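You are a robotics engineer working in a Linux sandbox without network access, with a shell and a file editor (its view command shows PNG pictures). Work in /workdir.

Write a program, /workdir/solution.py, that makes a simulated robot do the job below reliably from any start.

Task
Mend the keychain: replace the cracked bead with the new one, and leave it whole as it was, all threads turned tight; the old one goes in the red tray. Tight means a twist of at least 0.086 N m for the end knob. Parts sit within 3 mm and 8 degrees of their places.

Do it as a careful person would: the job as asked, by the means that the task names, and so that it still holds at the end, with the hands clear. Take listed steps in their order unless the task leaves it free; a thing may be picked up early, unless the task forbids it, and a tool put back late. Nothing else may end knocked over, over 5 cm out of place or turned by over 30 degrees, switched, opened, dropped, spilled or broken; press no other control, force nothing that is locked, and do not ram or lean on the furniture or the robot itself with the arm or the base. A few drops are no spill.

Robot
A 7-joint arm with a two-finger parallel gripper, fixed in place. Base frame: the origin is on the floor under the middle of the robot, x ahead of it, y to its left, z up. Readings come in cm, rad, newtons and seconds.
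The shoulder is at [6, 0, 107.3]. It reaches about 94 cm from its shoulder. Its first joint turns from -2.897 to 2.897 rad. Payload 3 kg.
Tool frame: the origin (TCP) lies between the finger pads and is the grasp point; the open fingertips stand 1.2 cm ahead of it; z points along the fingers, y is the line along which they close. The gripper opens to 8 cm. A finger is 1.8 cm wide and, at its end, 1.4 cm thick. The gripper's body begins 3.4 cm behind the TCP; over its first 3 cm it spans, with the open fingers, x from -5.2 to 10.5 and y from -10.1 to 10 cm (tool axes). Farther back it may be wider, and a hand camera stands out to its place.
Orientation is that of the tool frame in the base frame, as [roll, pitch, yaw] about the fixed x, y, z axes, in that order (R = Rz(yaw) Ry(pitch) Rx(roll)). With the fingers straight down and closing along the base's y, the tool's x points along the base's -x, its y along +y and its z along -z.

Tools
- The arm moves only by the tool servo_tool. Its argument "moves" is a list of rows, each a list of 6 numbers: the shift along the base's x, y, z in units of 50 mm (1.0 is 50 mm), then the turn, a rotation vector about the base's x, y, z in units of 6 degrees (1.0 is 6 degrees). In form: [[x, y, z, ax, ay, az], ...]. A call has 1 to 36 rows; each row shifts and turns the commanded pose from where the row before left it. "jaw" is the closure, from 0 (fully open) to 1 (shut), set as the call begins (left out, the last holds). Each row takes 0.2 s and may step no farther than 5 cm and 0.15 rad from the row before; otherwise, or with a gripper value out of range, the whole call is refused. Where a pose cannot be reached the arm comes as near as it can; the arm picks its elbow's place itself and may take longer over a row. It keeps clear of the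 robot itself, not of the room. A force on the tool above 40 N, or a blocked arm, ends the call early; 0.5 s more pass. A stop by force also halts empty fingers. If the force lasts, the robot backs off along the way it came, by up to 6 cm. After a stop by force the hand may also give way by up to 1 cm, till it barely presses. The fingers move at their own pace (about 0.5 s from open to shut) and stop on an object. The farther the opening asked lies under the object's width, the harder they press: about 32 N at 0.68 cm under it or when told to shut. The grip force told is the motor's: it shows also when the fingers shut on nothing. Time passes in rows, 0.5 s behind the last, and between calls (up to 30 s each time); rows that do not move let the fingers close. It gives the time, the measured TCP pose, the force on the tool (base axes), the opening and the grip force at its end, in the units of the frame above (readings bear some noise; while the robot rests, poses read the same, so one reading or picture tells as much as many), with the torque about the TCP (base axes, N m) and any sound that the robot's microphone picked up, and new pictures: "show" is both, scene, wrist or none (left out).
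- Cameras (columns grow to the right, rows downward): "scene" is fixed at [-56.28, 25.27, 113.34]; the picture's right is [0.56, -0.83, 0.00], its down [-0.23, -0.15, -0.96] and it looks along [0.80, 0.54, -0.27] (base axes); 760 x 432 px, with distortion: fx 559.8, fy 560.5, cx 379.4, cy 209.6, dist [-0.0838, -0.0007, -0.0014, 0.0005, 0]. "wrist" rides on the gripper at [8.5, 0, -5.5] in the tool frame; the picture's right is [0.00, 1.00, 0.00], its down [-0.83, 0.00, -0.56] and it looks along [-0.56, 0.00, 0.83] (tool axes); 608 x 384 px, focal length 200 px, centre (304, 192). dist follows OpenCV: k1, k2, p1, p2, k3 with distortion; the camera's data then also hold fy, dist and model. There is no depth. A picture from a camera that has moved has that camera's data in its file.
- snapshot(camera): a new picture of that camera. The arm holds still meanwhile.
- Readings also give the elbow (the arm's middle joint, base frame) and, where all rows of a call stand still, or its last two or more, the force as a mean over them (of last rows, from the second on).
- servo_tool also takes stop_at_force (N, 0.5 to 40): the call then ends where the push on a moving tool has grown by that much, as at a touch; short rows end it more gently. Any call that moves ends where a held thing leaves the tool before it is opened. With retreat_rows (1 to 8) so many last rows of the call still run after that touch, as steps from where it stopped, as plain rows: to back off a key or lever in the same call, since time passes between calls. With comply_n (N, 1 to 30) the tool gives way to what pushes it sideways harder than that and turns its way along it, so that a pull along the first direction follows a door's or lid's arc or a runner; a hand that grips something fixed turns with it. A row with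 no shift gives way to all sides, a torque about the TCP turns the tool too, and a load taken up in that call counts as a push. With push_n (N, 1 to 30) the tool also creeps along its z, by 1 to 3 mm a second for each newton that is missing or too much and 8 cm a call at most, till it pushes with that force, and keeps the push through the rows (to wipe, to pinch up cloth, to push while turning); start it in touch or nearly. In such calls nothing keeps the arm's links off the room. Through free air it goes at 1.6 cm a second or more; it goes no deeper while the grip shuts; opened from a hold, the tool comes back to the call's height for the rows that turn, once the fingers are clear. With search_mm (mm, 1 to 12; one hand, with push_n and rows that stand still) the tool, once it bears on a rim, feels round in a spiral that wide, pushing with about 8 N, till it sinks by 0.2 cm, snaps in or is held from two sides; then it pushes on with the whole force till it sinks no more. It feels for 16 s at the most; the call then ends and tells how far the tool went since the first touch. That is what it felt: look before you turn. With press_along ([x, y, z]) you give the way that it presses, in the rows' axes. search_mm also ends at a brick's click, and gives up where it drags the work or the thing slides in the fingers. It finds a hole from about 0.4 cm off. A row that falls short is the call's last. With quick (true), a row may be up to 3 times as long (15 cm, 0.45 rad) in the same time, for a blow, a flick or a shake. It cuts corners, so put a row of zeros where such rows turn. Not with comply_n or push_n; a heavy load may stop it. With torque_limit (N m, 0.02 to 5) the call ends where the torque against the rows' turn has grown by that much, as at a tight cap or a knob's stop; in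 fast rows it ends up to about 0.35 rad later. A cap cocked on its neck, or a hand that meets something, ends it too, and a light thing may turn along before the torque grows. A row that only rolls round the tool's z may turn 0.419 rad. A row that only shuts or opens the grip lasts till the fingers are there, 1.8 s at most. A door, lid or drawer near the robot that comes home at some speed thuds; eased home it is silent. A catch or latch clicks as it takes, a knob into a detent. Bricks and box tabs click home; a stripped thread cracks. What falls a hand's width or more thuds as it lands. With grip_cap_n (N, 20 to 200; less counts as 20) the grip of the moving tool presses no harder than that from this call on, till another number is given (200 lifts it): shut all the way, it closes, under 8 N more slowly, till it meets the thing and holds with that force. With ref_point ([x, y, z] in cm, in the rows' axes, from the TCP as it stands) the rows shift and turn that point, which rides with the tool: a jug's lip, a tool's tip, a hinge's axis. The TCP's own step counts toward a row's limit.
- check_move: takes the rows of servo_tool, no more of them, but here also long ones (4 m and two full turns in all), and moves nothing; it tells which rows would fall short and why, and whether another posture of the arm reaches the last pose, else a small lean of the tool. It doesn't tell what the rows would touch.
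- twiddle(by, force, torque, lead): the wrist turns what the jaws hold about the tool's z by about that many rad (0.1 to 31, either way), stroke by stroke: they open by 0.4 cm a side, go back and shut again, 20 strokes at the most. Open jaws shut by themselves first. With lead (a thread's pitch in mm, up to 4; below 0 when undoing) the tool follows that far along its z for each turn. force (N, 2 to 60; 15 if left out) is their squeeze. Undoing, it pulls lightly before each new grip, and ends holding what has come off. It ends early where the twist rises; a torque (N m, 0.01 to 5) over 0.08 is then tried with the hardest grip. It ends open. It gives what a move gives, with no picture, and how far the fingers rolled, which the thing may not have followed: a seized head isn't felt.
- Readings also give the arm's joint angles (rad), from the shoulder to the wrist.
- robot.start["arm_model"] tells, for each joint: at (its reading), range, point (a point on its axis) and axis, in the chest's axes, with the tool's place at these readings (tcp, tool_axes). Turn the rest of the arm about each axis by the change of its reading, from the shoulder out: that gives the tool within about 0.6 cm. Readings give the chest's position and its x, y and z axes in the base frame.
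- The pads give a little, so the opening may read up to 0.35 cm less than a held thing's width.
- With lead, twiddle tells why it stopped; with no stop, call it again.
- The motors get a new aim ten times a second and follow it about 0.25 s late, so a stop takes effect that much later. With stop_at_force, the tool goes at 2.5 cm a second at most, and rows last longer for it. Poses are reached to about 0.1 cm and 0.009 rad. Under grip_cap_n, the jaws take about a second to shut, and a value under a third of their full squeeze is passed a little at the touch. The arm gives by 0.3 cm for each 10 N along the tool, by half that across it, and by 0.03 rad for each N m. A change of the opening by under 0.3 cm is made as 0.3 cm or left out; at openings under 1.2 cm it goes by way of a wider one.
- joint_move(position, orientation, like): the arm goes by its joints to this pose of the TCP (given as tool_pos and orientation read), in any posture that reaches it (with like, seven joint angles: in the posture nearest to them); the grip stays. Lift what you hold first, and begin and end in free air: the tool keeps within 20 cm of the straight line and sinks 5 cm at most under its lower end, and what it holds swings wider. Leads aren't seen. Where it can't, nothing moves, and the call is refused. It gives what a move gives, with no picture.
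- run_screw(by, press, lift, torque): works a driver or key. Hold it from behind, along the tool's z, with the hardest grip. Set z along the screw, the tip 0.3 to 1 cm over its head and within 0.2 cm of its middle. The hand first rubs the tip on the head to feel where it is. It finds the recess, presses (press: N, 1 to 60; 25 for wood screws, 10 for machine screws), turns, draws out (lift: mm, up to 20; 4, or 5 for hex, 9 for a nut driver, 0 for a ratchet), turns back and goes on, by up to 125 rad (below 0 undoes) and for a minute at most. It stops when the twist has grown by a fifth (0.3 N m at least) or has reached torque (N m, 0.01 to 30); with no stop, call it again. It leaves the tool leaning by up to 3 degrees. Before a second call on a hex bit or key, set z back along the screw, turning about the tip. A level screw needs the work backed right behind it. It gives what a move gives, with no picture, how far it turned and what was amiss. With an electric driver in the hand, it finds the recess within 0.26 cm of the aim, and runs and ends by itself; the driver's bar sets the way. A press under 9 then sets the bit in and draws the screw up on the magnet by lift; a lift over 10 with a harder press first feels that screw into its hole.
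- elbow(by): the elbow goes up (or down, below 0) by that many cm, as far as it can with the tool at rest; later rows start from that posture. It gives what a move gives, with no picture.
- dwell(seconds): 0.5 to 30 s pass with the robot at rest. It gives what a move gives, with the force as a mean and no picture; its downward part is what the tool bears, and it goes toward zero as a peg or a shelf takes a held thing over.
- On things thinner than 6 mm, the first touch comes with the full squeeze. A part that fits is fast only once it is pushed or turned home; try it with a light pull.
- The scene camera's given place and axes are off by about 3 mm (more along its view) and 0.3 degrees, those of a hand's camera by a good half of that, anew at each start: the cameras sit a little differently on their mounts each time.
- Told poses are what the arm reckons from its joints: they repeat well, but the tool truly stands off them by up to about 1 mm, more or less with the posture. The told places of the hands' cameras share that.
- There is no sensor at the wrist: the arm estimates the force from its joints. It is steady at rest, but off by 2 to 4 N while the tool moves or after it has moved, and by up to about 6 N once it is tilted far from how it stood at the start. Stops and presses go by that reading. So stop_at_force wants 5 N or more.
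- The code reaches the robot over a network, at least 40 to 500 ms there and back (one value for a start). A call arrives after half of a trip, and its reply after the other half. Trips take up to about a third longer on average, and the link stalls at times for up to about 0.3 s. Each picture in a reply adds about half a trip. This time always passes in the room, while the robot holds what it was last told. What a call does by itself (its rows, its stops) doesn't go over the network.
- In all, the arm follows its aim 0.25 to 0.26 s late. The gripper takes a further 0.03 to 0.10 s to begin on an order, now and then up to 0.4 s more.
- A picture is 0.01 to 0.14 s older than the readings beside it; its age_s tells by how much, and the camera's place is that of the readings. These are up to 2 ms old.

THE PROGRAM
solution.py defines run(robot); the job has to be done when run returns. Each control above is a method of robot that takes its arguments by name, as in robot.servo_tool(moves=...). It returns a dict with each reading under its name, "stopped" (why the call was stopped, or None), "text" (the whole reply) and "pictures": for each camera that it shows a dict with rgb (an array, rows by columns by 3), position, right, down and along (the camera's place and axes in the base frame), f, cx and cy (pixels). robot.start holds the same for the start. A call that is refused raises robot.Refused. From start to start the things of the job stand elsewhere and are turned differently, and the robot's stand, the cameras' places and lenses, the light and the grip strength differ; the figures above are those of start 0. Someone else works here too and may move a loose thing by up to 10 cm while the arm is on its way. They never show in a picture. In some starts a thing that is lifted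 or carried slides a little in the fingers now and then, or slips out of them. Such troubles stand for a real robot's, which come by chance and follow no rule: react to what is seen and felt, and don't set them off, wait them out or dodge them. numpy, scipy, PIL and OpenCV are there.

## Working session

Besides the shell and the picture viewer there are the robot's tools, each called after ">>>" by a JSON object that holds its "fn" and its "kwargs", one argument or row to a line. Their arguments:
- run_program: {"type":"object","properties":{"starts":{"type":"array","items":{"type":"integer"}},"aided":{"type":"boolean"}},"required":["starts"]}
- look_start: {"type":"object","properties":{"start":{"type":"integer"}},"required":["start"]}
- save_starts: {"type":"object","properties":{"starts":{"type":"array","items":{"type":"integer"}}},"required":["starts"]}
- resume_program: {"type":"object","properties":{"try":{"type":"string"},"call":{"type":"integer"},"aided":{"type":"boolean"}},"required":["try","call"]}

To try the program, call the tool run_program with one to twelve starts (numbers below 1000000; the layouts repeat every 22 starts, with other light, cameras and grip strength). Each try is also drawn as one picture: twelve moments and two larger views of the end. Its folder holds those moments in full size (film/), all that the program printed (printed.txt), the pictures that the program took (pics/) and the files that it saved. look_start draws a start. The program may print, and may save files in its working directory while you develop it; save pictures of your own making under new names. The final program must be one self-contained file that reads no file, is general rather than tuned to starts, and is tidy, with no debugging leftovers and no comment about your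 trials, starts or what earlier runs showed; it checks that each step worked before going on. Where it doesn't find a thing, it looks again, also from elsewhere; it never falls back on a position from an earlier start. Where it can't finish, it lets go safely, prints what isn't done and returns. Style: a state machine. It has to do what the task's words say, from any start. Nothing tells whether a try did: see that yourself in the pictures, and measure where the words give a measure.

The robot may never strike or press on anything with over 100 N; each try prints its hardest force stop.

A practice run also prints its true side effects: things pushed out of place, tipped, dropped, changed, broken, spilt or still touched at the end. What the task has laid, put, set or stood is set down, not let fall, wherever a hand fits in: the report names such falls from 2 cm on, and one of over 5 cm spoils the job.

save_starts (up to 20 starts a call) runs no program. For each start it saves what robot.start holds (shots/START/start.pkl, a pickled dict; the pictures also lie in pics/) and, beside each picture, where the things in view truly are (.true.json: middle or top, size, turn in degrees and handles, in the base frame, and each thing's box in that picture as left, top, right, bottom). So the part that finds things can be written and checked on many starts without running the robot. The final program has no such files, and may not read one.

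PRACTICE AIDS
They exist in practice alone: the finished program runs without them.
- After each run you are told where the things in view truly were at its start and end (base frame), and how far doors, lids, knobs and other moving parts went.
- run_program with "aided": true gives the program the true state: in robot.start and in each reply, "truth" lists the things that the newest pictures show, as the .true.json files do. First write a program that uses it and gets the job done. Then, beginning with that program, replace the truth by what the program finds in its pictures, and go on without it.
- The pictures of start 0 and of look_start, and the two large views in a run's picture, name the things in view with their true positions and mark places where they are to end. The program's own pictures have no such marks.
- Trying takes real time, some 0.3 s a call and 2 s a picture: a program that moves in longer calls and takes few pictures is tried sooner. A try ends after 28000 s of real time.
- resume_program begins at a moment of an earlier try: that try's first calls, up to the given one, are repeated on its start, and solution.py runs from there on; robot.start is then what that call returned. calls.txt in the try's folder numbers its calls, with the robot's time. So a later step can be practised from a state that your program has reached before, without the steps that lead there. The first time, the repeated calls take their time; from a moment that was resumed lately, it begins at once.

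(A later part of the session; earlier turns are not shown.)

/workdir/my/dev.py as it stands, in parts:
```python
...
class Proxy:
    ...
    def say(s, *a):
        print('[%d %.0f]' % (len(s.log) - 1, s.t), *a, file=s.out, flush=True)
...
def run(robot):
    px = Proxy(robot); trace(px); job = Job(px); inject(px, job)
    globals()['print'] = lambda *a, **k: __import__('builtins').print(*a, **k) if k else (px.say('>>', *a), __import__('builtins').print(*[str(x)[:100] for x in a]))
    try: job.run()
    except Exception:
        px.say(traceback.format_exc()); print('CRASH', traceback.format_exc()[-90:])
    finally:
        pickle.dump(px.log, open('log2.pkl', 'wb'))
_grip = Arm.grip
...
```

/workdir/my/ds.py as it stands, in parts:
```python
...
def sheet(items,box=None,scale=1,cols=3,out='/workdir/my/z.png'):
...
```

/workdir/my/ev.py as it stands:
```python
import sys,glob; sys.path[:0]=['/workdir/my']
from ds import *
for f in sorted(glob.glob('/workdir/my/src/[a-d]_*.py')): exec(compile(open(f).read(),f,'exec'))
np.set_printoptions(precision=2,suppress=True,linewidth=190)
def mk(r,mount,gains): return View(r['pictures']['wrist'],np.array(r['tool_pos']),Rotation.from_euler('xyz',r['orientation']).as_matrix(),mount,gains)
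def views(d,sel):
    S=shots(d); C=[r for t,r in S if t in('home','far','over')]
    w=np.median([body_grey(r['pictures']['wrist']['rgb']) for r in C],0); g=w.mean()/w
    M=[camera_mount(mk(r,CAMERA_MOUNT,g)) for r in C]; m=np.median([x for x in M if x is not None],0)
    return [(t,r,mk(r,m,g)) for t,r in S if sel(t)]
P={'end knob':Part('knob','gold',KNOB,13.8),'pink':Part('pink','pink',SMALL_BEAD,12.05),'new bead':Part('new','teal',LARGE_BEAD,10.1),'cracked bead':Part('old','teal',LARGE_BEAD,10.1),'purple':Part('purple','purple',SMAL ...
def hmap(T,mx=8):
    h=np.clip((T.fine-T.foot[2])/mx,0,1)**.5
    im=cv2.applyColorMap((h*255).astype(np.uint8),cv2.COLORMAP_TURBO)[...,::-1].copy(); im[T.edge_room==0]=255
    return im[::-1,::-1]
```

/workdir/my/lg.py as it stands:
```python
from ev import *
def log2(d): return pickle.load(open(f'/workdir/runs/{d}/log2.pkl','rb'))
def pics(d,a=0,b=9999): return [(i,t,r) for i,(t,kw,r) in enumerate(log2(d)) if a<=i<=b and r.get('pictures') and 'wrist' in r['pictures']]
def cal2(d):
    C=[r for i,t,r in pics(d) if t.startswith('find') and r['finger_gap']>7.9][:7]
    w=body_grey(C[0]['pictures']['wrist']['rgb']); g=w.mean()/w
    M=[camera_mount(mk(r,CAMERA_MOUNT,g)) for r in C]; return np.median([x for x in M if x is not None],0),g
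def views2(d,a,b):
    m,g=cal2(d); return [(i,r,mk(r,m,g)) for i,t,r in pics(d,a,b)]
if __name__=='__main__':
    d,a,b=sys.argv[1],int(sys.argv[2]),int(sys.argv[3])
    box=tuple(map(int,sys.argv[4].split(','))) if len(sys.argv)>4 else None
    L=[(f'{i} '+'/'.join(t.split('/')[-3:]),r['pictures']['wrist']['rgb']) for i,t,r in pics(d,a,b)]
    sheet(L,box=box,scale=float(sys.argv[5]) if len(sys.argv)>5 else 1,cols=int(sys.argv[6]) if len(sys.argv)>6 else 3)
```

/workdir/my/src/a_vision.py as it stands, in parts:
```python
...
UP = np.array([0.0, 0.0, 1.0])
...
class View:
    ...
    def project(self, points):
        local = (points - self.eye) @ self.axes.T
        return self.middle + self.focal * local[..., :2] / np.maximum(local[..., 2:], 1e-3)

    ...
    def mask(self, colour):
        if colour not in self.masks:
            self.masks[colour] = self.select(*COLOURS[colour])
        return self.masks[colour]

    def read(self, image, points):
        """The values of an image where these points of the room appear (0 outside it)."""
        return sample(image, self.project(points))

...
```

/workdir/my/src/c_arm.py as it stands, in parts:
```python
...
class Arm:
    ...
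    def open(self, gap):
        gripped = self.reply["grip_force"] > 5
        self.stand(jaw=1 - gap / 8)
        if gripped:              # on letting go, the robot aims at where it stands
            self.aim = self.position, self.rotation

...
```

>>> {"fn": "run_program", "kwargs": {
  "starts": [15,35,29,33],
  "aided": true
}}

```text
start 15: the program ran to its end; ended at 2272 s after 1136 calls; force stops 0; side effects: none; picture: runs/026_start15/film.png
truly, at the start (base frame, cm): small bead middle [2.0, 71.5, 79.5], turned 0.0 degrees; small bead middle [2.0, 71.5, 81.2], turned 0.0 degrees; spacer bead middle [2.0, 71.5, 82.5], turned 0.0 degrees; new bead middle [-15.5, 64.9, 75.7], turned -3.0 degrees; small bead middle [2.0, 71.5, 86.0], turned 0.0 degrees; end knob middle [2.0, 71.5, 87.8], turned 0.0 degrees; cracked bead middle [2.0, 71.5, 84.1], turned 0.0 degrees; red tray top [21.0, 70.5, 74.4], turned 0.0 degrees; keychain bar middle [2.0, 71.5, 81.3], turned 0.0 degrees; large bead middle [-15.2, 70.3, 75.7], turned -3.0 degrees; scrap tray middle [21.0, 70.5, 74.9], turned 0.0 degrees
truly, at the end (base frame, cm): small bead middle [2.0, 71.5, 79.5], turned 0.0 degrees; small bead middle [2.0, 71.5, 81.2], turned 0.0 degrees; spacer bead middle [2.0, 71.5, 82.5], turned 0.0 degrees; new bead middle [2.0, 71.5, 84.1], turned -109.0 degrees; small bead middle [2.0, 71.5, 86.0], turned 171.0 degrees; end knob middle [2.0, 71.5, 87.8], turned -90.0 degrees; cracked bead middle [21.6, 67.7, 75.7], turned 132.0 degrees; red tray top [21.0, 70.4, 74.4], turned 0.0 degrees; keychain bar middle [2.0, 71.5, 81.3], turned -4.0 degrees; large bead middle [-15.2, 70.3, 75.7], turned -3.0 degrees; scrap tray middle [21.0, 70.4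, 74.9], turned 0.0 degrees; bead peg board middle [-23.4, 68.0, 74.7], turned -3.0 degrees; leaflet middle [-8.0, 90.8, 87.3], turned 7.0 degrees
Trying to put the end knob aside: stopped in row 15: the held thing left the tool; the commanded pos
Trying to put the cracked bead in the red tray: injected
Trying to put the cracked bead in the red tray: injected
Trying to put the cracked bead in the red tray: the fingers met something beside the cracked bead
Trying to put the cracked bead in the red tray: stopped in row 7: the held thing left the tool; the 
Trying to put the cracked bead in the red tray: stopped in row 23: the held thing left the tool; the
Trying to thread the new bead: stopped in row 4: the held thing left the tool; the commanded pose is
Trying to thread the new bead: injected
Trying to thread the new bead: injected
Trying to thread the new bead: injected
Trying to thread the new bead: the fingers met something beside the new bead
Trying to thread the new bead: the fingers met something beside the new bead
Trying to thread the pink bead: injected
Trying to thread the pink bead: injected
Trying to thread the pink bead: injected
Trying to start the end knob on its thread: injected
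Trying to start the end knob on its thread: the arm fell short of its aim
Trying to start the end knob on its thread: the bar's tip is not to be seen
Trying to start the end knob on its thread: injected
Trying to start the end knob on its thread: injected
Trying to start the end knob on its thread: stopped in row 10: the held thing left the tool; the com
The keychain is mended.

start 35: the program ran to its end; ended at 1985 s after 1177 calls; force stops 0; side effects: none; picture: runs/026_start35/film.png
truly, at the start (base frame, cm): small bead middle [52.0, 56.2, 79.5], turned -45.0 degrees; small bead middle [52.0, 56.2, 81.2], turned -45.0 degrees; spacer bead middle [52.0, 56.2, 82.5], turned -45.0 degrees; new bead middle [34.5, 58.7, 75.7], turned -73.0 degrees; small bead middle [52.0, 56.2, 86.0], turned -45.0 degrees; end knob middle [52.0, 56.2, 87.8], turned -45.0 degrees; cracked bead middle [52.0, 56.2, 84.1], turned -45.0 degrees; red tray top [64.7, 42.1, 74.4], turned -45.0 degrees
truly, at the end (base frame, cm): small bead middle [51.9, 56.3, 79.5], turned -43.0 degrees; small bead middle [51.9, 56.3, 81.2], turned -43.0 degrees; spacer bead middle [51.9, 56.3, 82.5], turned -43.0 degrees; new bead middle [52.0, 56.3, 84.1], turned -139.0 degrees; small bead middle [52.0, 56.3, 86.0], turned 164.0 degrees; end knob middle [47.6, 66.9, 74.9], turned 94.0 degrees; cracked bead middle [65.6, 41.7, 75.5], turned -156.0 degrees; red tray top [64.7, 42.1, 74.4], turned -45.0 degrees; keychain bar middle [51.9, 56.3, 81.3], turned -43.0 degrees; large bead middle [39.8, 60.8, 75.7], turned -68.0 degrees; scrap tray middle [64.7, 42.1, 74.9], turned -45.0 degrees; bead peg board middle [34.8, 67.5, 74.7], turned -72.0 degrees
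he end knob on its thread: the bar's tip is not to be seen
Trying to start the end knob on its thread: the bar's tip is not to be seen
Trying to start the end knob on its thread: the bar's tip is not to be seen
Trying to start the end knob on its thread: the bar's tip is not to be seen
Trying to start the end knob on its thread: the bar's tip is not to be seen
Trying to start the end knob on its thread: the bar's tip is not to be seen
Trying to start the end knob on its thread: the bar's tip is not to be seen
Trying to start the end knob on its thread: the bar's tip is not to be seen
Trying to start the end knob on its thread: the bar's tip is not to be seen
Trying to start the end knob on its thread: the bar's tip is not to be seen
Trying to start the end knob on its thread: the bar's tip is not to be seen
Trying to start the end knob on its thread: the bar's tip is not to be seen
Trying to start the end knob on its thread: the bar's tip is not to be seen
Trying to start the end knob on its thread: the bar's tip is not to be seen
Trying to start the end knob on its thread: the bar's tip is not to be seen
Trying to start the end knob on its thread: the bar's tip is not to be seen
Trying to start the end knob on its thread: the bar's tip is not to be seen
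Trying to start the end knob on its thread: the bar's tip is not to be seen
Trying to start the end knob on its thread: the bar's tip is not to be seen
Trying to start the end knob on its thread: the bar's tip is not to be seen
Trying to start the end knob on its thread: the bar's tip is not to be seen
Trying to start the end knob on its thread: the bar's tip is not to be seen
Trying to start the end knob on its thread: the bar's tip is not to be seen
Trying to start the end knob on its thread: the bar's tip is not to be seen
Trying to start the end knob on its thread: the bar's tip is not to be seen
Trying to start the end knob on its thread: the bar's tip is not to be seen
Trying to start the end knob on its thread: the bar's tip is not to be seen
Trying to start the end knob on its thread: the bar's tip is not to be seen
Trying to start the end knob on its thread: the bar's tip is not to be seen
Trying to start the end knob on its thread: the bar's tip is not to be seen
Trying to start the end knob on its thread: the bar's tip is not to be seen
Trying to start the end knob on its thread: the bar's tip is not to be seen
Not done: start the end knob on its thread; tighten the end knob; check the keychain

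start 29: the program ran to its end; ended at 1805 s after 941 calls; force stops 0; side effects: none; picture: runs/026_start29/film.png
truly, at the start (base frame, cm): small bead middle [2.0, 71.5, 79.5], turned 0.0 degrees; small bead middle [2.0, 71.5, 81.2], turned 0.0 degrees; spacer bead middle [2.0, 71.5, 82.5], turned 0.0 degrees; new bead middle [-13.2, 77.1, 75.7], turned 3.0 degrees; small bead middle [2.0, 71.5, 86.0], turned 0.0 degrees; end knob middle [2.0, 71.5, 87.8], turned 0.0 degrees; cracked bead middle [2.0, 71.5, 84.1], turned 0.0 degrees; red tray top [21.0, 70.5, 74.4], turned 0.0 degrees
truly, at the end (base frame, cm): small bead middle [2.1, 71.5, 79.5], turned -3.0 degrees; small bead middle [2.1, 71.5, 81.2], turned -3.0 degrees; spacer bead middle [2.1, 71.5, 82.5], turned -3.0 degrees; new bead middle [2.1, 71.5, 84.1], turned 52.0 degrees; small bead middle [2.1, 71.5, 86.0], turned 45.0 degrees; end knob middle [2.1, 71.5, 87.8], turned -65.0 degrees; cracked bead middle [21.7, 70.5, 75.5], turned 76.0 degrees; red tray top [21.0, 70.4, 74.4], turned 1.0 degrees; keychain bar middle [2.1, 71.5, 81.3], turned -4.0 degrees; scrap tray middle [21.0, 70.4, 74.9], turned 1.0 degrees; large bead middle [-13.5, 82.5, 75.7], turned 3.0 degrees; leaflet middle [14.3, 92.2, 87.3], turned -12.0 degrees
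Trying to put the cracked bead in the red tray: injected
Trying to put the cracked bead in the red tray: injected
Trying to thread the new bead: injected
Trying to thread the new bead: the new bead is nowhere to be seen
Trying to thread the new bead: the arm fell short of its aim
Trying to thread the new bead: injected
Trying to thread the new bead: stopped in row 5: the held thing left the tool; the commanded pose is
Trying to thread the new bead: injected
Trying to thread the pink bead: injected
Trying to thread the pink bead: injected
Trying to thread the pink bead: injected
Trying to start the end knob on its thread: injected
Trying to start the end knob on its thread: injected
Trying to start the end knob on its thread: injected
Trying to start the end knob on its thread: injected
The keychain is mended.

start 33: the program ran to its end; ended at 1484 s after 940 calls; force stops 0; side effects: none; picture: runs/026_start33/film.png
truly, at the start (base frame, cm): small bead middle [48.4, 45.6, 79.5], turned -45.0 degrees; small bead middle [48.4, 45.6, 81.2], turned -45.0 degrees; spacer bead middle [48.4, 45.6, 82.5], turned -45.0 degrees; new bead middle [38.7, 57.8, 75.7], turned -22.0 degrees; small bead middle [48.4, 45.6, 86.0], turned -45.0 degrees; end knob middle [48.4, 45.6, 87.8], turned -45.0 degrees; cracked bead middle [48.4, 45.6, 84.1], turned -45.0 degrees; red tray top [44.6, 37.7, 74.4], turned -41.0 degrees
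truly, at the end (base frame, cm): small bead middle [48.4, 45.6, 79.5], turned -42.0 degrees; small bead middle [48.4, 45.6, 81.2], turned -42.0 degrees; spacer bead middle [48.4, 45.6, 82.5], turned -42.0 degrees; new bead middle [48.4, 45.7, 84.1], turned -145.0 degrees; small bead middle [48.4, 45.6, 86.0], turned 35.0 degrees; end knob middle [61.7, 42.1, 74.9], turned -93.0 degrees; cracked bead middle [44.8, 39.0, 75.7], turned 68.0 degrees; red tray top [44.8, 37.8, 74.4], turned -41.0 degrees; keychain bar middle [48.4, 45.6, 81.3], turned -42.0 degrees; scrap tray middle [44.8, 37.8, 74.9], turned -41.0 degrees; large bead middle [41.1, 62.2, 75.7], turned -21.0 degrees; bead peg board middle [32.6, 62.4, 74.7], turned -20.0 degrees
 seen
Trying to start the end knob on its thread: the bar's tip is not to be seen
Trying to start the end knob on its thread: the bar's tip is not to be seen
Trying to start the end knob on its thread: the bar's tip is not to be seen
Trying to start the end knob on its thread: the bar's tip is not to be seen
Trying to start the end knob on its thread: the bar's tip is not to be seen
Trying to start the end knob on its thread: the bar's tip is not to be seen
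Trying to start the end knob on its thread: the bar's tip is not to be seen
Trying to start the end knob on its thread: the bar's tip is not to be seen
Trying to start the end knob on its thread: the bar's tip is not to be seen
Trying to start the end knob on its thread: the bar's tip is not to be seen
Trying to start the end knob on its thread: the bar's tip is not to be seen
Trying to start the end knob on its thread: the bar's tip is not to be seen
Trying to start the end knob on its thread: the bar's tip is not to be seen
Trying to start the end knob on its thread: the bar's tip is not to be seen
Trying to start the end knob on its thread: the bar's tip is not to be seen
Trying to start the end knob on its thread: the bar's tip is not to be seen
Trying to start the end knob on its thread: the bar's tip is not to be seen
Trying to start the end knob on its thread: the bar's tip is not to be seen
Trying to start the end knob on its thread: injected
Trying to start the end knob on its thread: the bar's tip is not to be seen
Trying to start the end knob on its thread: the bar's tip is not to be seen
Trying to start the end knob on its thread: the bar's tip is not to be seen
Trying to start the end knob on its thread: the bar's tip is not to be seen
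Trying to start the end knob on its thread: the bar's tip is not to be seen
Trying to start the end knob on its thread: the bar's tip is not to be seen
Trying to start the end knob on its thread: the bar's tip is not to be seen
Trying to start the end knob on its thread: the bar's tip is not to be seen
Trying to start the end knob on its thread: the bar's tip is not to be seen
Trying to start the end knob on its thread: the bar's tip is not to be seen
Trying to start the end knob on its thread: the bar's tip is not to be seen
Trying to start the end knob on its thread: the bar's tip is not to be seen
Trying to start the end knob on its thread: the bar's tip is not to be seen
Not done: start the end knob on its thread; tighten the end knob; check the keychain
```

```bash
cd /workdir; python - <<'E'
s=open('my/dev.py').read()
old=s[s.index("    globals()['print']"):s.index("    try: job.run()")]
s=s.replace(old,'''    said = []
    globals()['print'] = lambda *a, **k: __import__('builtins').print(*a, **k) if k else (px.say('>>', *a), said.append(str(a[0])))
''')
s=s.replace("        pickle.dump(px.log","        print(len(said) - 1, 'troubles;', said[-1][:80], flush=True); pickle.dump(px.log")
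open('my/dev.py','w').write(s)
E
cat > my/t19.py <<'E'
from lg import *
it=[]
for d in('026_start35','026_start33','026_start15'):
    n=int([l for l in open(f'runs/{d}/notes.txt') if 'tip is not' in l][0][1:].split()[0]); V=views2(d,n-5,n)
    for i,r,v in V:
        u=v.project(np.array(tr(r,'keychain bar')['centre'])+6*UP)
        it.append((i,cv2.getRectSubPix((np.clip(v.rgb,0,1)*255).astype(np.uint8),(50,50),tuple(map(float,u)))))
        m=np.dstack([v.mask('gold'),v.mask('brass'),v.mask('pink')]); it.append(('',cv2.getRectSubPix((m*255).astype(np.uint8),(50,50),tuple(map(float,u)))))
    print(v.hsv[int(u[1])-3:int(u[1])+5,int(u[0])].round(2).tolist())
sheet(it,scale=4,cols=6)
E
python my/t19.py; grep -h -B4 'fell short\|nowhere' runs/026_*/notes.txt | cut -c1-170
```

```text
[[31.81999969482422, 0.75, 0.550000011920929], [34.900001525878906, 0.6700000166893005, 0.6100000143051147], [36.08000183105469, 0.5899999737739563, 0.6600000262260437], [35.290000915527344, 0.49000000953674316, 0.7099999785423279], [36.790000915527344, 0.3499999940395355, 0.6800000071525574], [52.52000045776367, 0.1899999976158142, 0.6399999856948853], [106.81999969482422, 0.10999999940395355, 0.6399999856948853], [139.80999755859375, 0.14000000059604645, 0.6499999761581421]]
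[[22.59000015258789, 0.8199999928474426, 0.4300000071525574], [23.389999389648438, 0.8100000023841858, 0.41999998688697815], [25.670000076293945, 0.8100000023841858, 0.4099999964237213], [27.790000915527344, 0.7599999904632568, 0.4099999964237213], [31.559999465942383, 0.5899999737739563, 0.5099999904632568], [33.400001525878906, 0.4699999988079071, 0.5699999928474426], [34.81999969482422, 0.3700000047683716, 0.5299999713897705], [49.650001525878906, 0.20999999344348907, 0.4099999964237213]]
[[29.899999618530273, 0.800000011920929, 0.5099999904632568], [30.639999389648438, 0.75, 0.5400000214576721], [33.20000076293945, 0.75, 0.5400000214576721], [36.09000015258789, 0.7300000190734863, 0.550000011920929], [38.9900016784668, 0.6299999952316284, 0.6100000143051147], [41.5099983215332, 0.6700000166893005, 0.550000011920929], [41.58000183105469, 0.5899999737739563, 0.5199999809265137], [45.560001373291016, 0.3799999952316284, 0.49000000953674316]]
[738 1360] >> Trying to start the end knob on its thread: injected
[748 1374] seen_on_bar end knob no
[748 1374] bar_tip [ 0.07  0.03 13.49]
[757 1392] examine end knob at [ 0.62 67.   75.33] no
[758 1395] >> Trying to start the end knob on its thread: the arm fell short of its aim
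--
[298 492] examine new bead at [21.64 70.43 75.41] no
[315 526] survey (True,)
[323 544] examine new bead at [18.85 67.84 75.41] no
[331 561] examine new bead at [21.33 70.72 75.41] no
[331 561] >> Trying to thread the new bead: the new bead is nowhere to be seen
--
[367 634] best_grasp [0.   0.   0.65] turn -0.05 pitch 0.00 gap 3.9 room 5.9
[373 646] take new bead [-0.02 -0.    1.16] [-0. -0. -1.] gap 2.34
[374 647] free_spot [11.39 64.03 74.01] turn 0.40 pitch -0.00 from bar 12.0
[376 651] check_hold [-0.01  0.    1.52] err [-0.02 -0.12  0.09] tilt 0 yaw -36.0
[377 652] >> Trying to thread the new bead: the arm fell short of its aim
```

View /workdir/my/z.png

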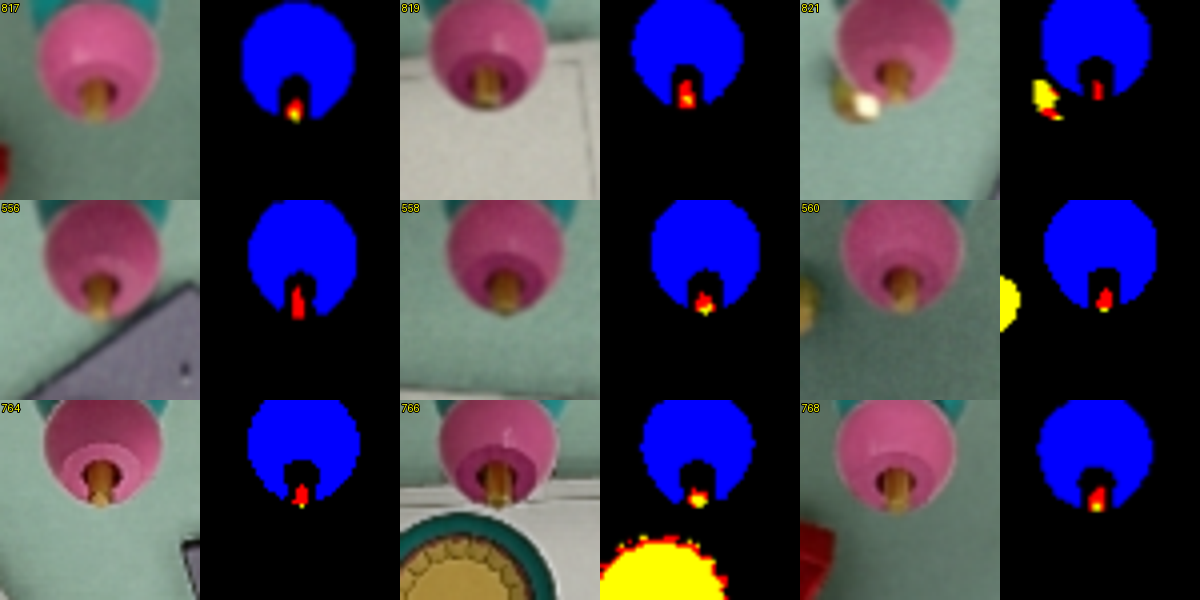

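```bash
cd /workdir/my; wc -l src/*.py; cat src/a_vision.py
```

```text
  362 src/a_vision.py
  197 src/b_terrain.py
  133 src/c_arm.py
  661 src/d_job.py
 1353 total
"""Replace the cracked bead of a keychain that stands upright in its holder.

The knob is unscrewed, the knob and the pink bead are put aside, the cracked bead goes into the red
tray, and the new bead, the pink bead and the knob go back on. Everything is found with the wrist
camera. Lengths are in cm and angles in rad, in the base frame unless said otherwise.
"""
from collections import Counter
from contextlib import suppress
from dataclasses import dataclass
from enum import Enum, auto
from itertools import islice, product
from typing import NamedTuple

import cv2
import numpy as np
from scipy import ndimage
from scipy.optimize import least_squares
from scipy.spatial.transform import Rotation

UP = np.array([0.0, 0.0, 1.0])

# The robot. Points of the hand are in the tool frame.
SHOULDER = np.array([6.0, 0.0, 107.3])
WRIST_BACK, WRIST_ASIDE, WRIST_REACH = 20.7, 8.8, 70.6
TURN_RANGE = (-1.8, 3.2)                     # heading of the hand less the azimuth of the arm
PITCH_RANGE = (-0.48, 0.76)                  # beyond these the hand meets the surface it works on
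CAMERA_MOUNT = np.array([8.5, 0.0, -5.5])
OPEN_PADS = np.array([[-0.166, -4.592, 0.327], [-0.166, 4.592, 0.327]])

# Colours as (lowest hue, highest hue, least saturation, most saturation).
COLOURS = {
    "pink": (312, 348, 0.35, 1.0),
    "teal": (165, 195, 0.45, 1.0),
    "gold": (30, 75, 0.38, 1.0),
    "brass": (39, 75, 0.38, 1.0),
    "purple": (252, 290, 0.35, 1.0),
    "red": (349, 368, 0.65, 1.0),
    "wood": (24, 39, 0.45, 0.85),
    "board": (235, 300, 0.06, 0.3),
    "chip": (0, 60, 0.08, 0.4),
}


class Trouble(Exception):
    """A step did not work; the state machine looks again and repeats it."""


def unit(v):
    return v / np.linalg.norm(v, axis=-1, keepdims=True)


def level_distance(a, b):
    return np.linalg.norm((a - b)[..., :2], axis=-1)


def at_height(point, z):
    return np.array([point[0], point[1], z])


def direction(angle):
    return np.array([np.cos(angle), np.sin(angle), 0.0])


def azimuth(point):
    """The direction of a point from the shoulder; the cut lies behind the robot's right side."""
    return (np.arctan2(point[1] - SHOULDER[1], point[0] - SHOULDER[0]) + 2) % (2 * np.pi) - 2


def cross_axes(axis):
    u = unit(np.cross(axis, [1.0, 0.0, 0.0] if abs(axis[0]) < 0.8 else [0.0, 1.0, 0.0]))
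    return np.array([u, np.cross(axis, u)])


def ring(axis, count):
    t = np.linspace(0, 2 * np.pi, count, endpoint=False)
    return np.c_[np.cos(t), np.sin(t)] @ cross_axes(axis)


# ---------------------------------------------------------------------------------------------
# The parts
# ---------------------------------------------------------------------------------------------

@dataclass(eq=False)
class Part:
    """A convex solid of revolution, with the pose in which it was last seen."""
    name: str
    colour: str
    profile: np.ndarray          # (radius, height) of its rings
    seat: float                  # height of its middle over the table when it is on the bar
    centre: np.ndarray = None
    axis: np.ndarray = None

    @property
    def radius(self):
        return self.profile[:, 0].max()

    @property
    def half_height(self):
        return self.profile[:, 1].max()

    @property
    def reversible(self):
        return self.profile[-1, 0] > 0

    @property
    def rests(self):
        """The tilts at which it can lie."""
        return np.radians([0, 45, 58, 74, 90] + ([] if self.reversible else [106, 122, 135, 180]))

    def surface(self, centre, axis):
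        rings = self.profile[:, None, :1] * ring(axis, 32) + self.profile[:, None, 1:] * axis
        return centre + rings.reshape(-1, 3)

    def extent(self, cosine):
        """How far it reaches from its middle in directions with this cosine to its axis."""
        cosine = np.clip(cosine, -1, 1)[..., None]
        return (self.profile[:, 0] * np.sqrt(1 - cosine ** 2) + self.profile[:, 1] * cosine).max(-1)


def barrel(radius, half_height):
    z = np.linspace(-1, 1, 9)
    return np.c_[radius * np.sqrt(1 - 0.62 * z * z), half_height * z]


SMALL_BEAD = barrel(1.015, 0.85)
LARGE_BEAD = barrel(1.274, 1.1)
KNOB = np.array([[0.65, -0.9], [0.96, -0.6], [0.96, 0.25], [0.72, 0.76], [0.0, 0.9]])
ROD_END = np.array([[0.2, -0.5], [0.2, -0.12], [0.12, 0.0]])
ROD_TOP = 13.5


# ---------------------------------------------------------------------------------------------
# Pictures
# ---------------------------------------------------------------------------------------------

class View:
    """A white-balanced wrist picture with the place of its camera."""

    def __init__(self, picture, tool, rotation, mount, gains):
        self.rgb = (picture["rgb"] * gains / 255).astype(np.float32)
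        self.hsv = cv2.cvtColor(self.rgb, cv2.COLOR_RGB2HSV)
        self.axes = np.array([picture["right"], picture["down"], picture["along"]])
        self.tool, self.rotation = tool, rotation
        self.eye = tool + rotation @ mount
        self.focal = picture["f"]
        self.middle = np.array([picture["cx"], picture["cy"]]) - 0.5
        self.masks = {}

    def project(self, points):
        local = (points - self.eye) @ self.axes.T
        return self.middle + self.focal * local[..., :2] / np.maximum(local[..., 2:], 1e-3)

    def rays(self, pixels):
        flat = (pixels - self.middle) / self.focal
        return unit(flat @ self.axes[:2] + self.axes[2])

    def on_level(self, pixels, z):
        rays = self.rays(pixels)
        return self.eye + rays * (z - self.eye[2]) / np.minimum(rays[..., 2:], -1e-3)

    def select(self, low, high, least, most):
        hue, saturation, value = np.moveaxis(self.hsv, -1, 0)
        inside = ((hue - low) % 360 < high - low) & (saturation > least) & (saturation <= most)
        return (inside & (value > 0.1)).astype(np.float32)

    def mask(self, colour):
        if colour not in self.masks:
            self.masks[colour] = self.select(*COLOURS[colour])
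        return self.masks[colour]

    def read(self, image, points):
        """The values of an image where these points of the room appear (0 outside it)."""
        return sample(image, self.project(points))

    def blobs(self, colour):
        """The middles and areas, in pixels, of the patches of a colour."""
        mask = cv2.morphologyEx(self.mask(colour), cv2.MORPH_CLOSE, np.ones((3, 3)))
        _, _, stats, middles = cv2.connectedComponentsWithStats(mask.astype(np.uint8))
        return [(m, area) for m, area in zip(middles[1:], stats[1:, 4]) if area >= 5]


def sample(image, pixels):
    grid = np.clip(pixels, -9, 9999).astype(np.float32).reshape(len(pixels), -1, 2)
    values = cv2.remap(image, grid, None, cv2.INTER_LINEAR)
    return values.reshape(pixels.shape[:-1] + image.shape[2:])


def body_grey(rgb):
    """The colour of the gripper's grey body, which fills the foot of every wrist picture."""
    return np.median(rgb[-10:-2, 150:-150].reshape(-1, 3), axis=0)


def camera_mount(view):
    """Where the camera truly sits on the hand, from the two black pads of the open fingers."""
    value, rays = view.hsv[..., 2], []
    for pad in OPEN_PADS:
        left, top = (view.project(view.tool + view.rotation @ pad) - 43).astype(int)
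        window = value[top:top + 86, left:left + 86]
        dark = np.percentile(window, 8)
        mask = (window < dark + 0.28 * (body_grey(view.rgb).max() - dark)).astype(np.uint8)
        mask = cv2.morphologyEx(mask, cv2.MORPH_OPEN, np.ones((5, 5)))
        count, _, stats, middles = cv2.connectedComponentsWithStats(mask)
        if count < 2 or not 1000 < stats[1:, 4].max() < 2000:
            return None
        rays.append(view.rays(middles[1 + stats[1:, 4].argmax()] + (left, top)) @ view.rotation)
    across = np.array([np.eye(3) - np.outer(ray, ray) for ray in rays])
    return np.linalg.solve(across.sum(0), np.einsum("ijk,ik->j", across, OPEN_PADS))


OUTLINE_POINTS = 48


def outline(view, points):
    """Evenly spread pixels on the outline of a convex body, and their outward normals."""
    hull = cv2.convexHull(view.project(points).astype(np.float32))[:, 0].astype(float)
    sides = np.roll(hull, -1, axis=0) - hull
    run = np.r_[0, np.cumsum(np.linalg.norm(sides, axis=1))]
    along = (np.arange(OUTLINE_POINTS) + 0.5) / OUTLINE_POINTS * run[-1]
    side = np.searchsorted(run, along) - 1
    tangents = unit(sides[side])
    return hull[side] + tangents * (along - run[side])[:, None], tangents[:, ::-1] * (1, -1)


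def tangent_planes(view, part, centre, axis, reach):
    """Planes through the camera that touch the part, from its edges within reach pixels of a pose.

    Each row holds a plane's outward normal, its offset and the pixels per cm at the part.
    """
    pixels, normals = outline(view, part.surface(centre, axis))

    def across(image, steps):
        return sample(image, pixels[:, None] + steps[:, None] * normals[:, None])

    steps = np.arange(-reach, reach + 0.1, 0.5)
    fall = sum(weight * (across(view.mask(part.colour), steps - d)
                         - across(view.mask(part.colour), steps + d))
               for d, weight in ((0.25, 0.3), (1, 1), (2, 1)))
    best = np.argmax(fall - 0.03 * np.abs(steps), axis=1)
    found = fall[np.arange(len(best)), best] > 1.5
    pixels = pixels + steps[best, None] * normals
    for _ in range(2):           # to a fraction of a pixel: where the two colours mix evenly
        chroma = across(view.rgb, np.linspace(-2.5, 2.5, 11))
        chroma -= chroma.mean(-1, keepdims=True)
        chroma -= chroma[:, -2:].mean(1, keepdims=True)
        inner = chroma[:, :2].mean(1)
        contrast = (inner ** 2).sum(1) + 1e-9
        share = np.clip(np.einsum("ijk,ik->ij", chroma, inner) / contrast[:, None], 0, 1)
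        pixels = pixels + (share.sum(1) / 2 - 2.75)[:, None] * normals
    found &= contrast > 0.06 ** 2
    planes = unit(np.c_[normals * view.focal, ((view.middle - pixels) * normals).sum(1)] @ view.axes)
    scale = view.focal / np.linalg.norm(centre - view.eye)
    return np.c_[planes, planes @ view.eye, np.full(len(planes), scale)][found]


def misfit(planes, part, centre, axis):
    """By how many pixels each edge lies outside the part in this pose."""
    normals = planes[:, :3]
    return (planes[:, 3] - normals @ centre - part.extent(normals @ axis)) * planes[:, 4]


class Sighting(NamedTuple):
    centre: np.ndarray
    axis: np.ndarray
    score: float                 # share of the outline that the pictures bear out


def fit_part(views, part, centre, axis=UP, spread=(1, 1, 1), frame=np.eye(3), reach=6):
    """Fit a part's outline in the views. Its middle is known to spread along the frame's axes."""
    known = centre
    for reach in (reach, (reach + 2) / 2, 2):
        planes = np.vstack([tangent_planes(v, part, centre, axis, reach) for v in views])

        def residuals(c):
            errors = misfit(planes, part, c, axis)
            softened = np.sign(errors) * np.sqrt(np.log1p((4 * errors / reach) ** 2)) * reach / 4
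            return np.r_[softened, (c - known) @ frame / spread]

        centre = least_squares(residuals, centre, x_scale=0.1).x
    hits = np.sum(np.abs(misfit(planes, part, centre, axis)) < 1)
    return Sighting(centre, axis, hits / (OUTLINE_POINTS * len(views)))


def likeliest(views, part, places):
    """The place at which the views agree best on a patch of the part's colour and size."""
    votes = 1.0
    for view in views:
        size = view.focal * part.radius / np.linalg.norm(places.mean(0) - view.eye)
        mask = view.mask("brass" if part.colour == "gold" else part.colour)
        votes = votes * (0.05 + view.read(cv2.GaussianBlur(mask, (0, 0), 0.5 * size), places))
    return places[np.argmax(votes)]


def grid(middle, spans, step):
    steps = [np.arange(-span, span + step / 2, step) for span in spans]
    return middle + np.stack(np.meshgrid(*steps), -1).reshape(-1, 3)


def hole_evidence(views, part, centre, ends):
    """For each direction: above 0 if an end face there would show a hole, below 0 if none."""
    faces = centre + part.half_height * ends
    rings = np.array([ring(end, 12) for end in ends])
    total, weight = 0.0, 0.1
    for view in views:
        facing = np.maximum((unit(view.eye - faces) * ends).sum(1) - 0.25, 0) ** 2
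        hole = view.read(view.hsv[..., 2], faces[:, None] + 0.12 * rings).mean(1)
        rim = np.percentile(view.read(view.hsv[..., 2], faces[:, None] + 0.47 * rings), 30, axis=1)
        total = total + facing * (np.clip(1 - hole / np.maximum(rim, 0.05), -0.1, 0.6) - 0.2)
        weight = weight + facing
    return total / weight


def fit_loose_part(views, part, centre):
    """Find a part that may lie any way up, from its outlines and its hole."""
    rests = [(tilt, turn) for tilt in part.rests
             for turn in np.linspace(0, 2 * np.pi, 1 + int(72 * np.sin(tilt)), endpoint=False)]
    axes = np.array([np.sin(tilt) * direction(turn) + np.cos(tilt) * UP for tilt, turn in rests])
    seen = fit_part(views, part, centre)
    for _ in range(2):
        planes = np.vstack([tangent_planes(v, part, seen.centre, seen.axis, 3) for v in views])
        if len(planes) < 20:
            break
        slopes = planes[:, :3] * planes[:, 4:]
        costs = []
        for axis in axes:
            errors = misfit(planes, part, seen.centre, axis)
            weighted = slopes / (1 + errors[:, None] ** 2)
            errors -= slopes @ np.linalg.solve(weighted.T @ slopes + np.eye(3), weighted.T @ errors)
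            costs.append(np.log1p((errors / 0.5) ** 2).mean())
        below, above = (hole_evidence(views, part, seen.centre, end * axes) for end in (-1, 1))
        holes = below + (above if part.reversible else -above)
        seen = fit_part(views, part, seen.centre, axes[np.argmin(costs - 0.4 * holes)], reach=3)
    return seen


def damaged_share(views, part, centre, axis):
    """The share of a bead's side that shows thin dark cracks or pale chipped spots."""
    sides = np.array([ring(axis, 120)] * 13)
    heights = np.linspace(-0.75, 0.75, 13)[:, None, None] * part.half_height
    points = centre + sides * np.interp(heights, *part.profile.T[::-1]) + heights * axis
    marks = []
    for view in views:
        size = 1 + 2 * round(0.14 * view.focal / np.linalg.norm(centre - view.eye))
        filled = cv2.morphologyEx(view.hsv[..., 2], cv2.MORPH_CLOSE, np.ones((size, size)))
        damage = np.maximum(view.hsv[..., 2] < 0.8 * filled, view.mask("chip"))
        facing = (unit(view.eye - points) * unit(points - centre)).sum(-1) > 0.6
        marks += list(view.read(damage, points)[facing])
    return np.mean(marks) if marks else 0.0


def find_keychain(views, pink, others):
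    """The foot of the bar: under a pink patch that has the other parts' colours in line with it."""
    best, foot = 0.3, None
    for view in views:
        for pixel, _ in view.blobs(pink.colour):
            feet = view.eye + np.outer(np.arange(10, 90, 0.2), view.rays(pixel)) - pink.seat * UP
            votes = [np.mean([v.read(v.mask(part.colour), feet + part.seat * UP + shift)
                              for shift in grid(0, (0.3, 0.3, 0), 0.6) for v in views], axis=0)
                     for part in (pink, *others)]
            score = np.prod(votes, axis=0) ** (1 / len(votes))
            if score.max() > best:
                best, foot = score.max(), feet[score.argmax()]
    return foot
```

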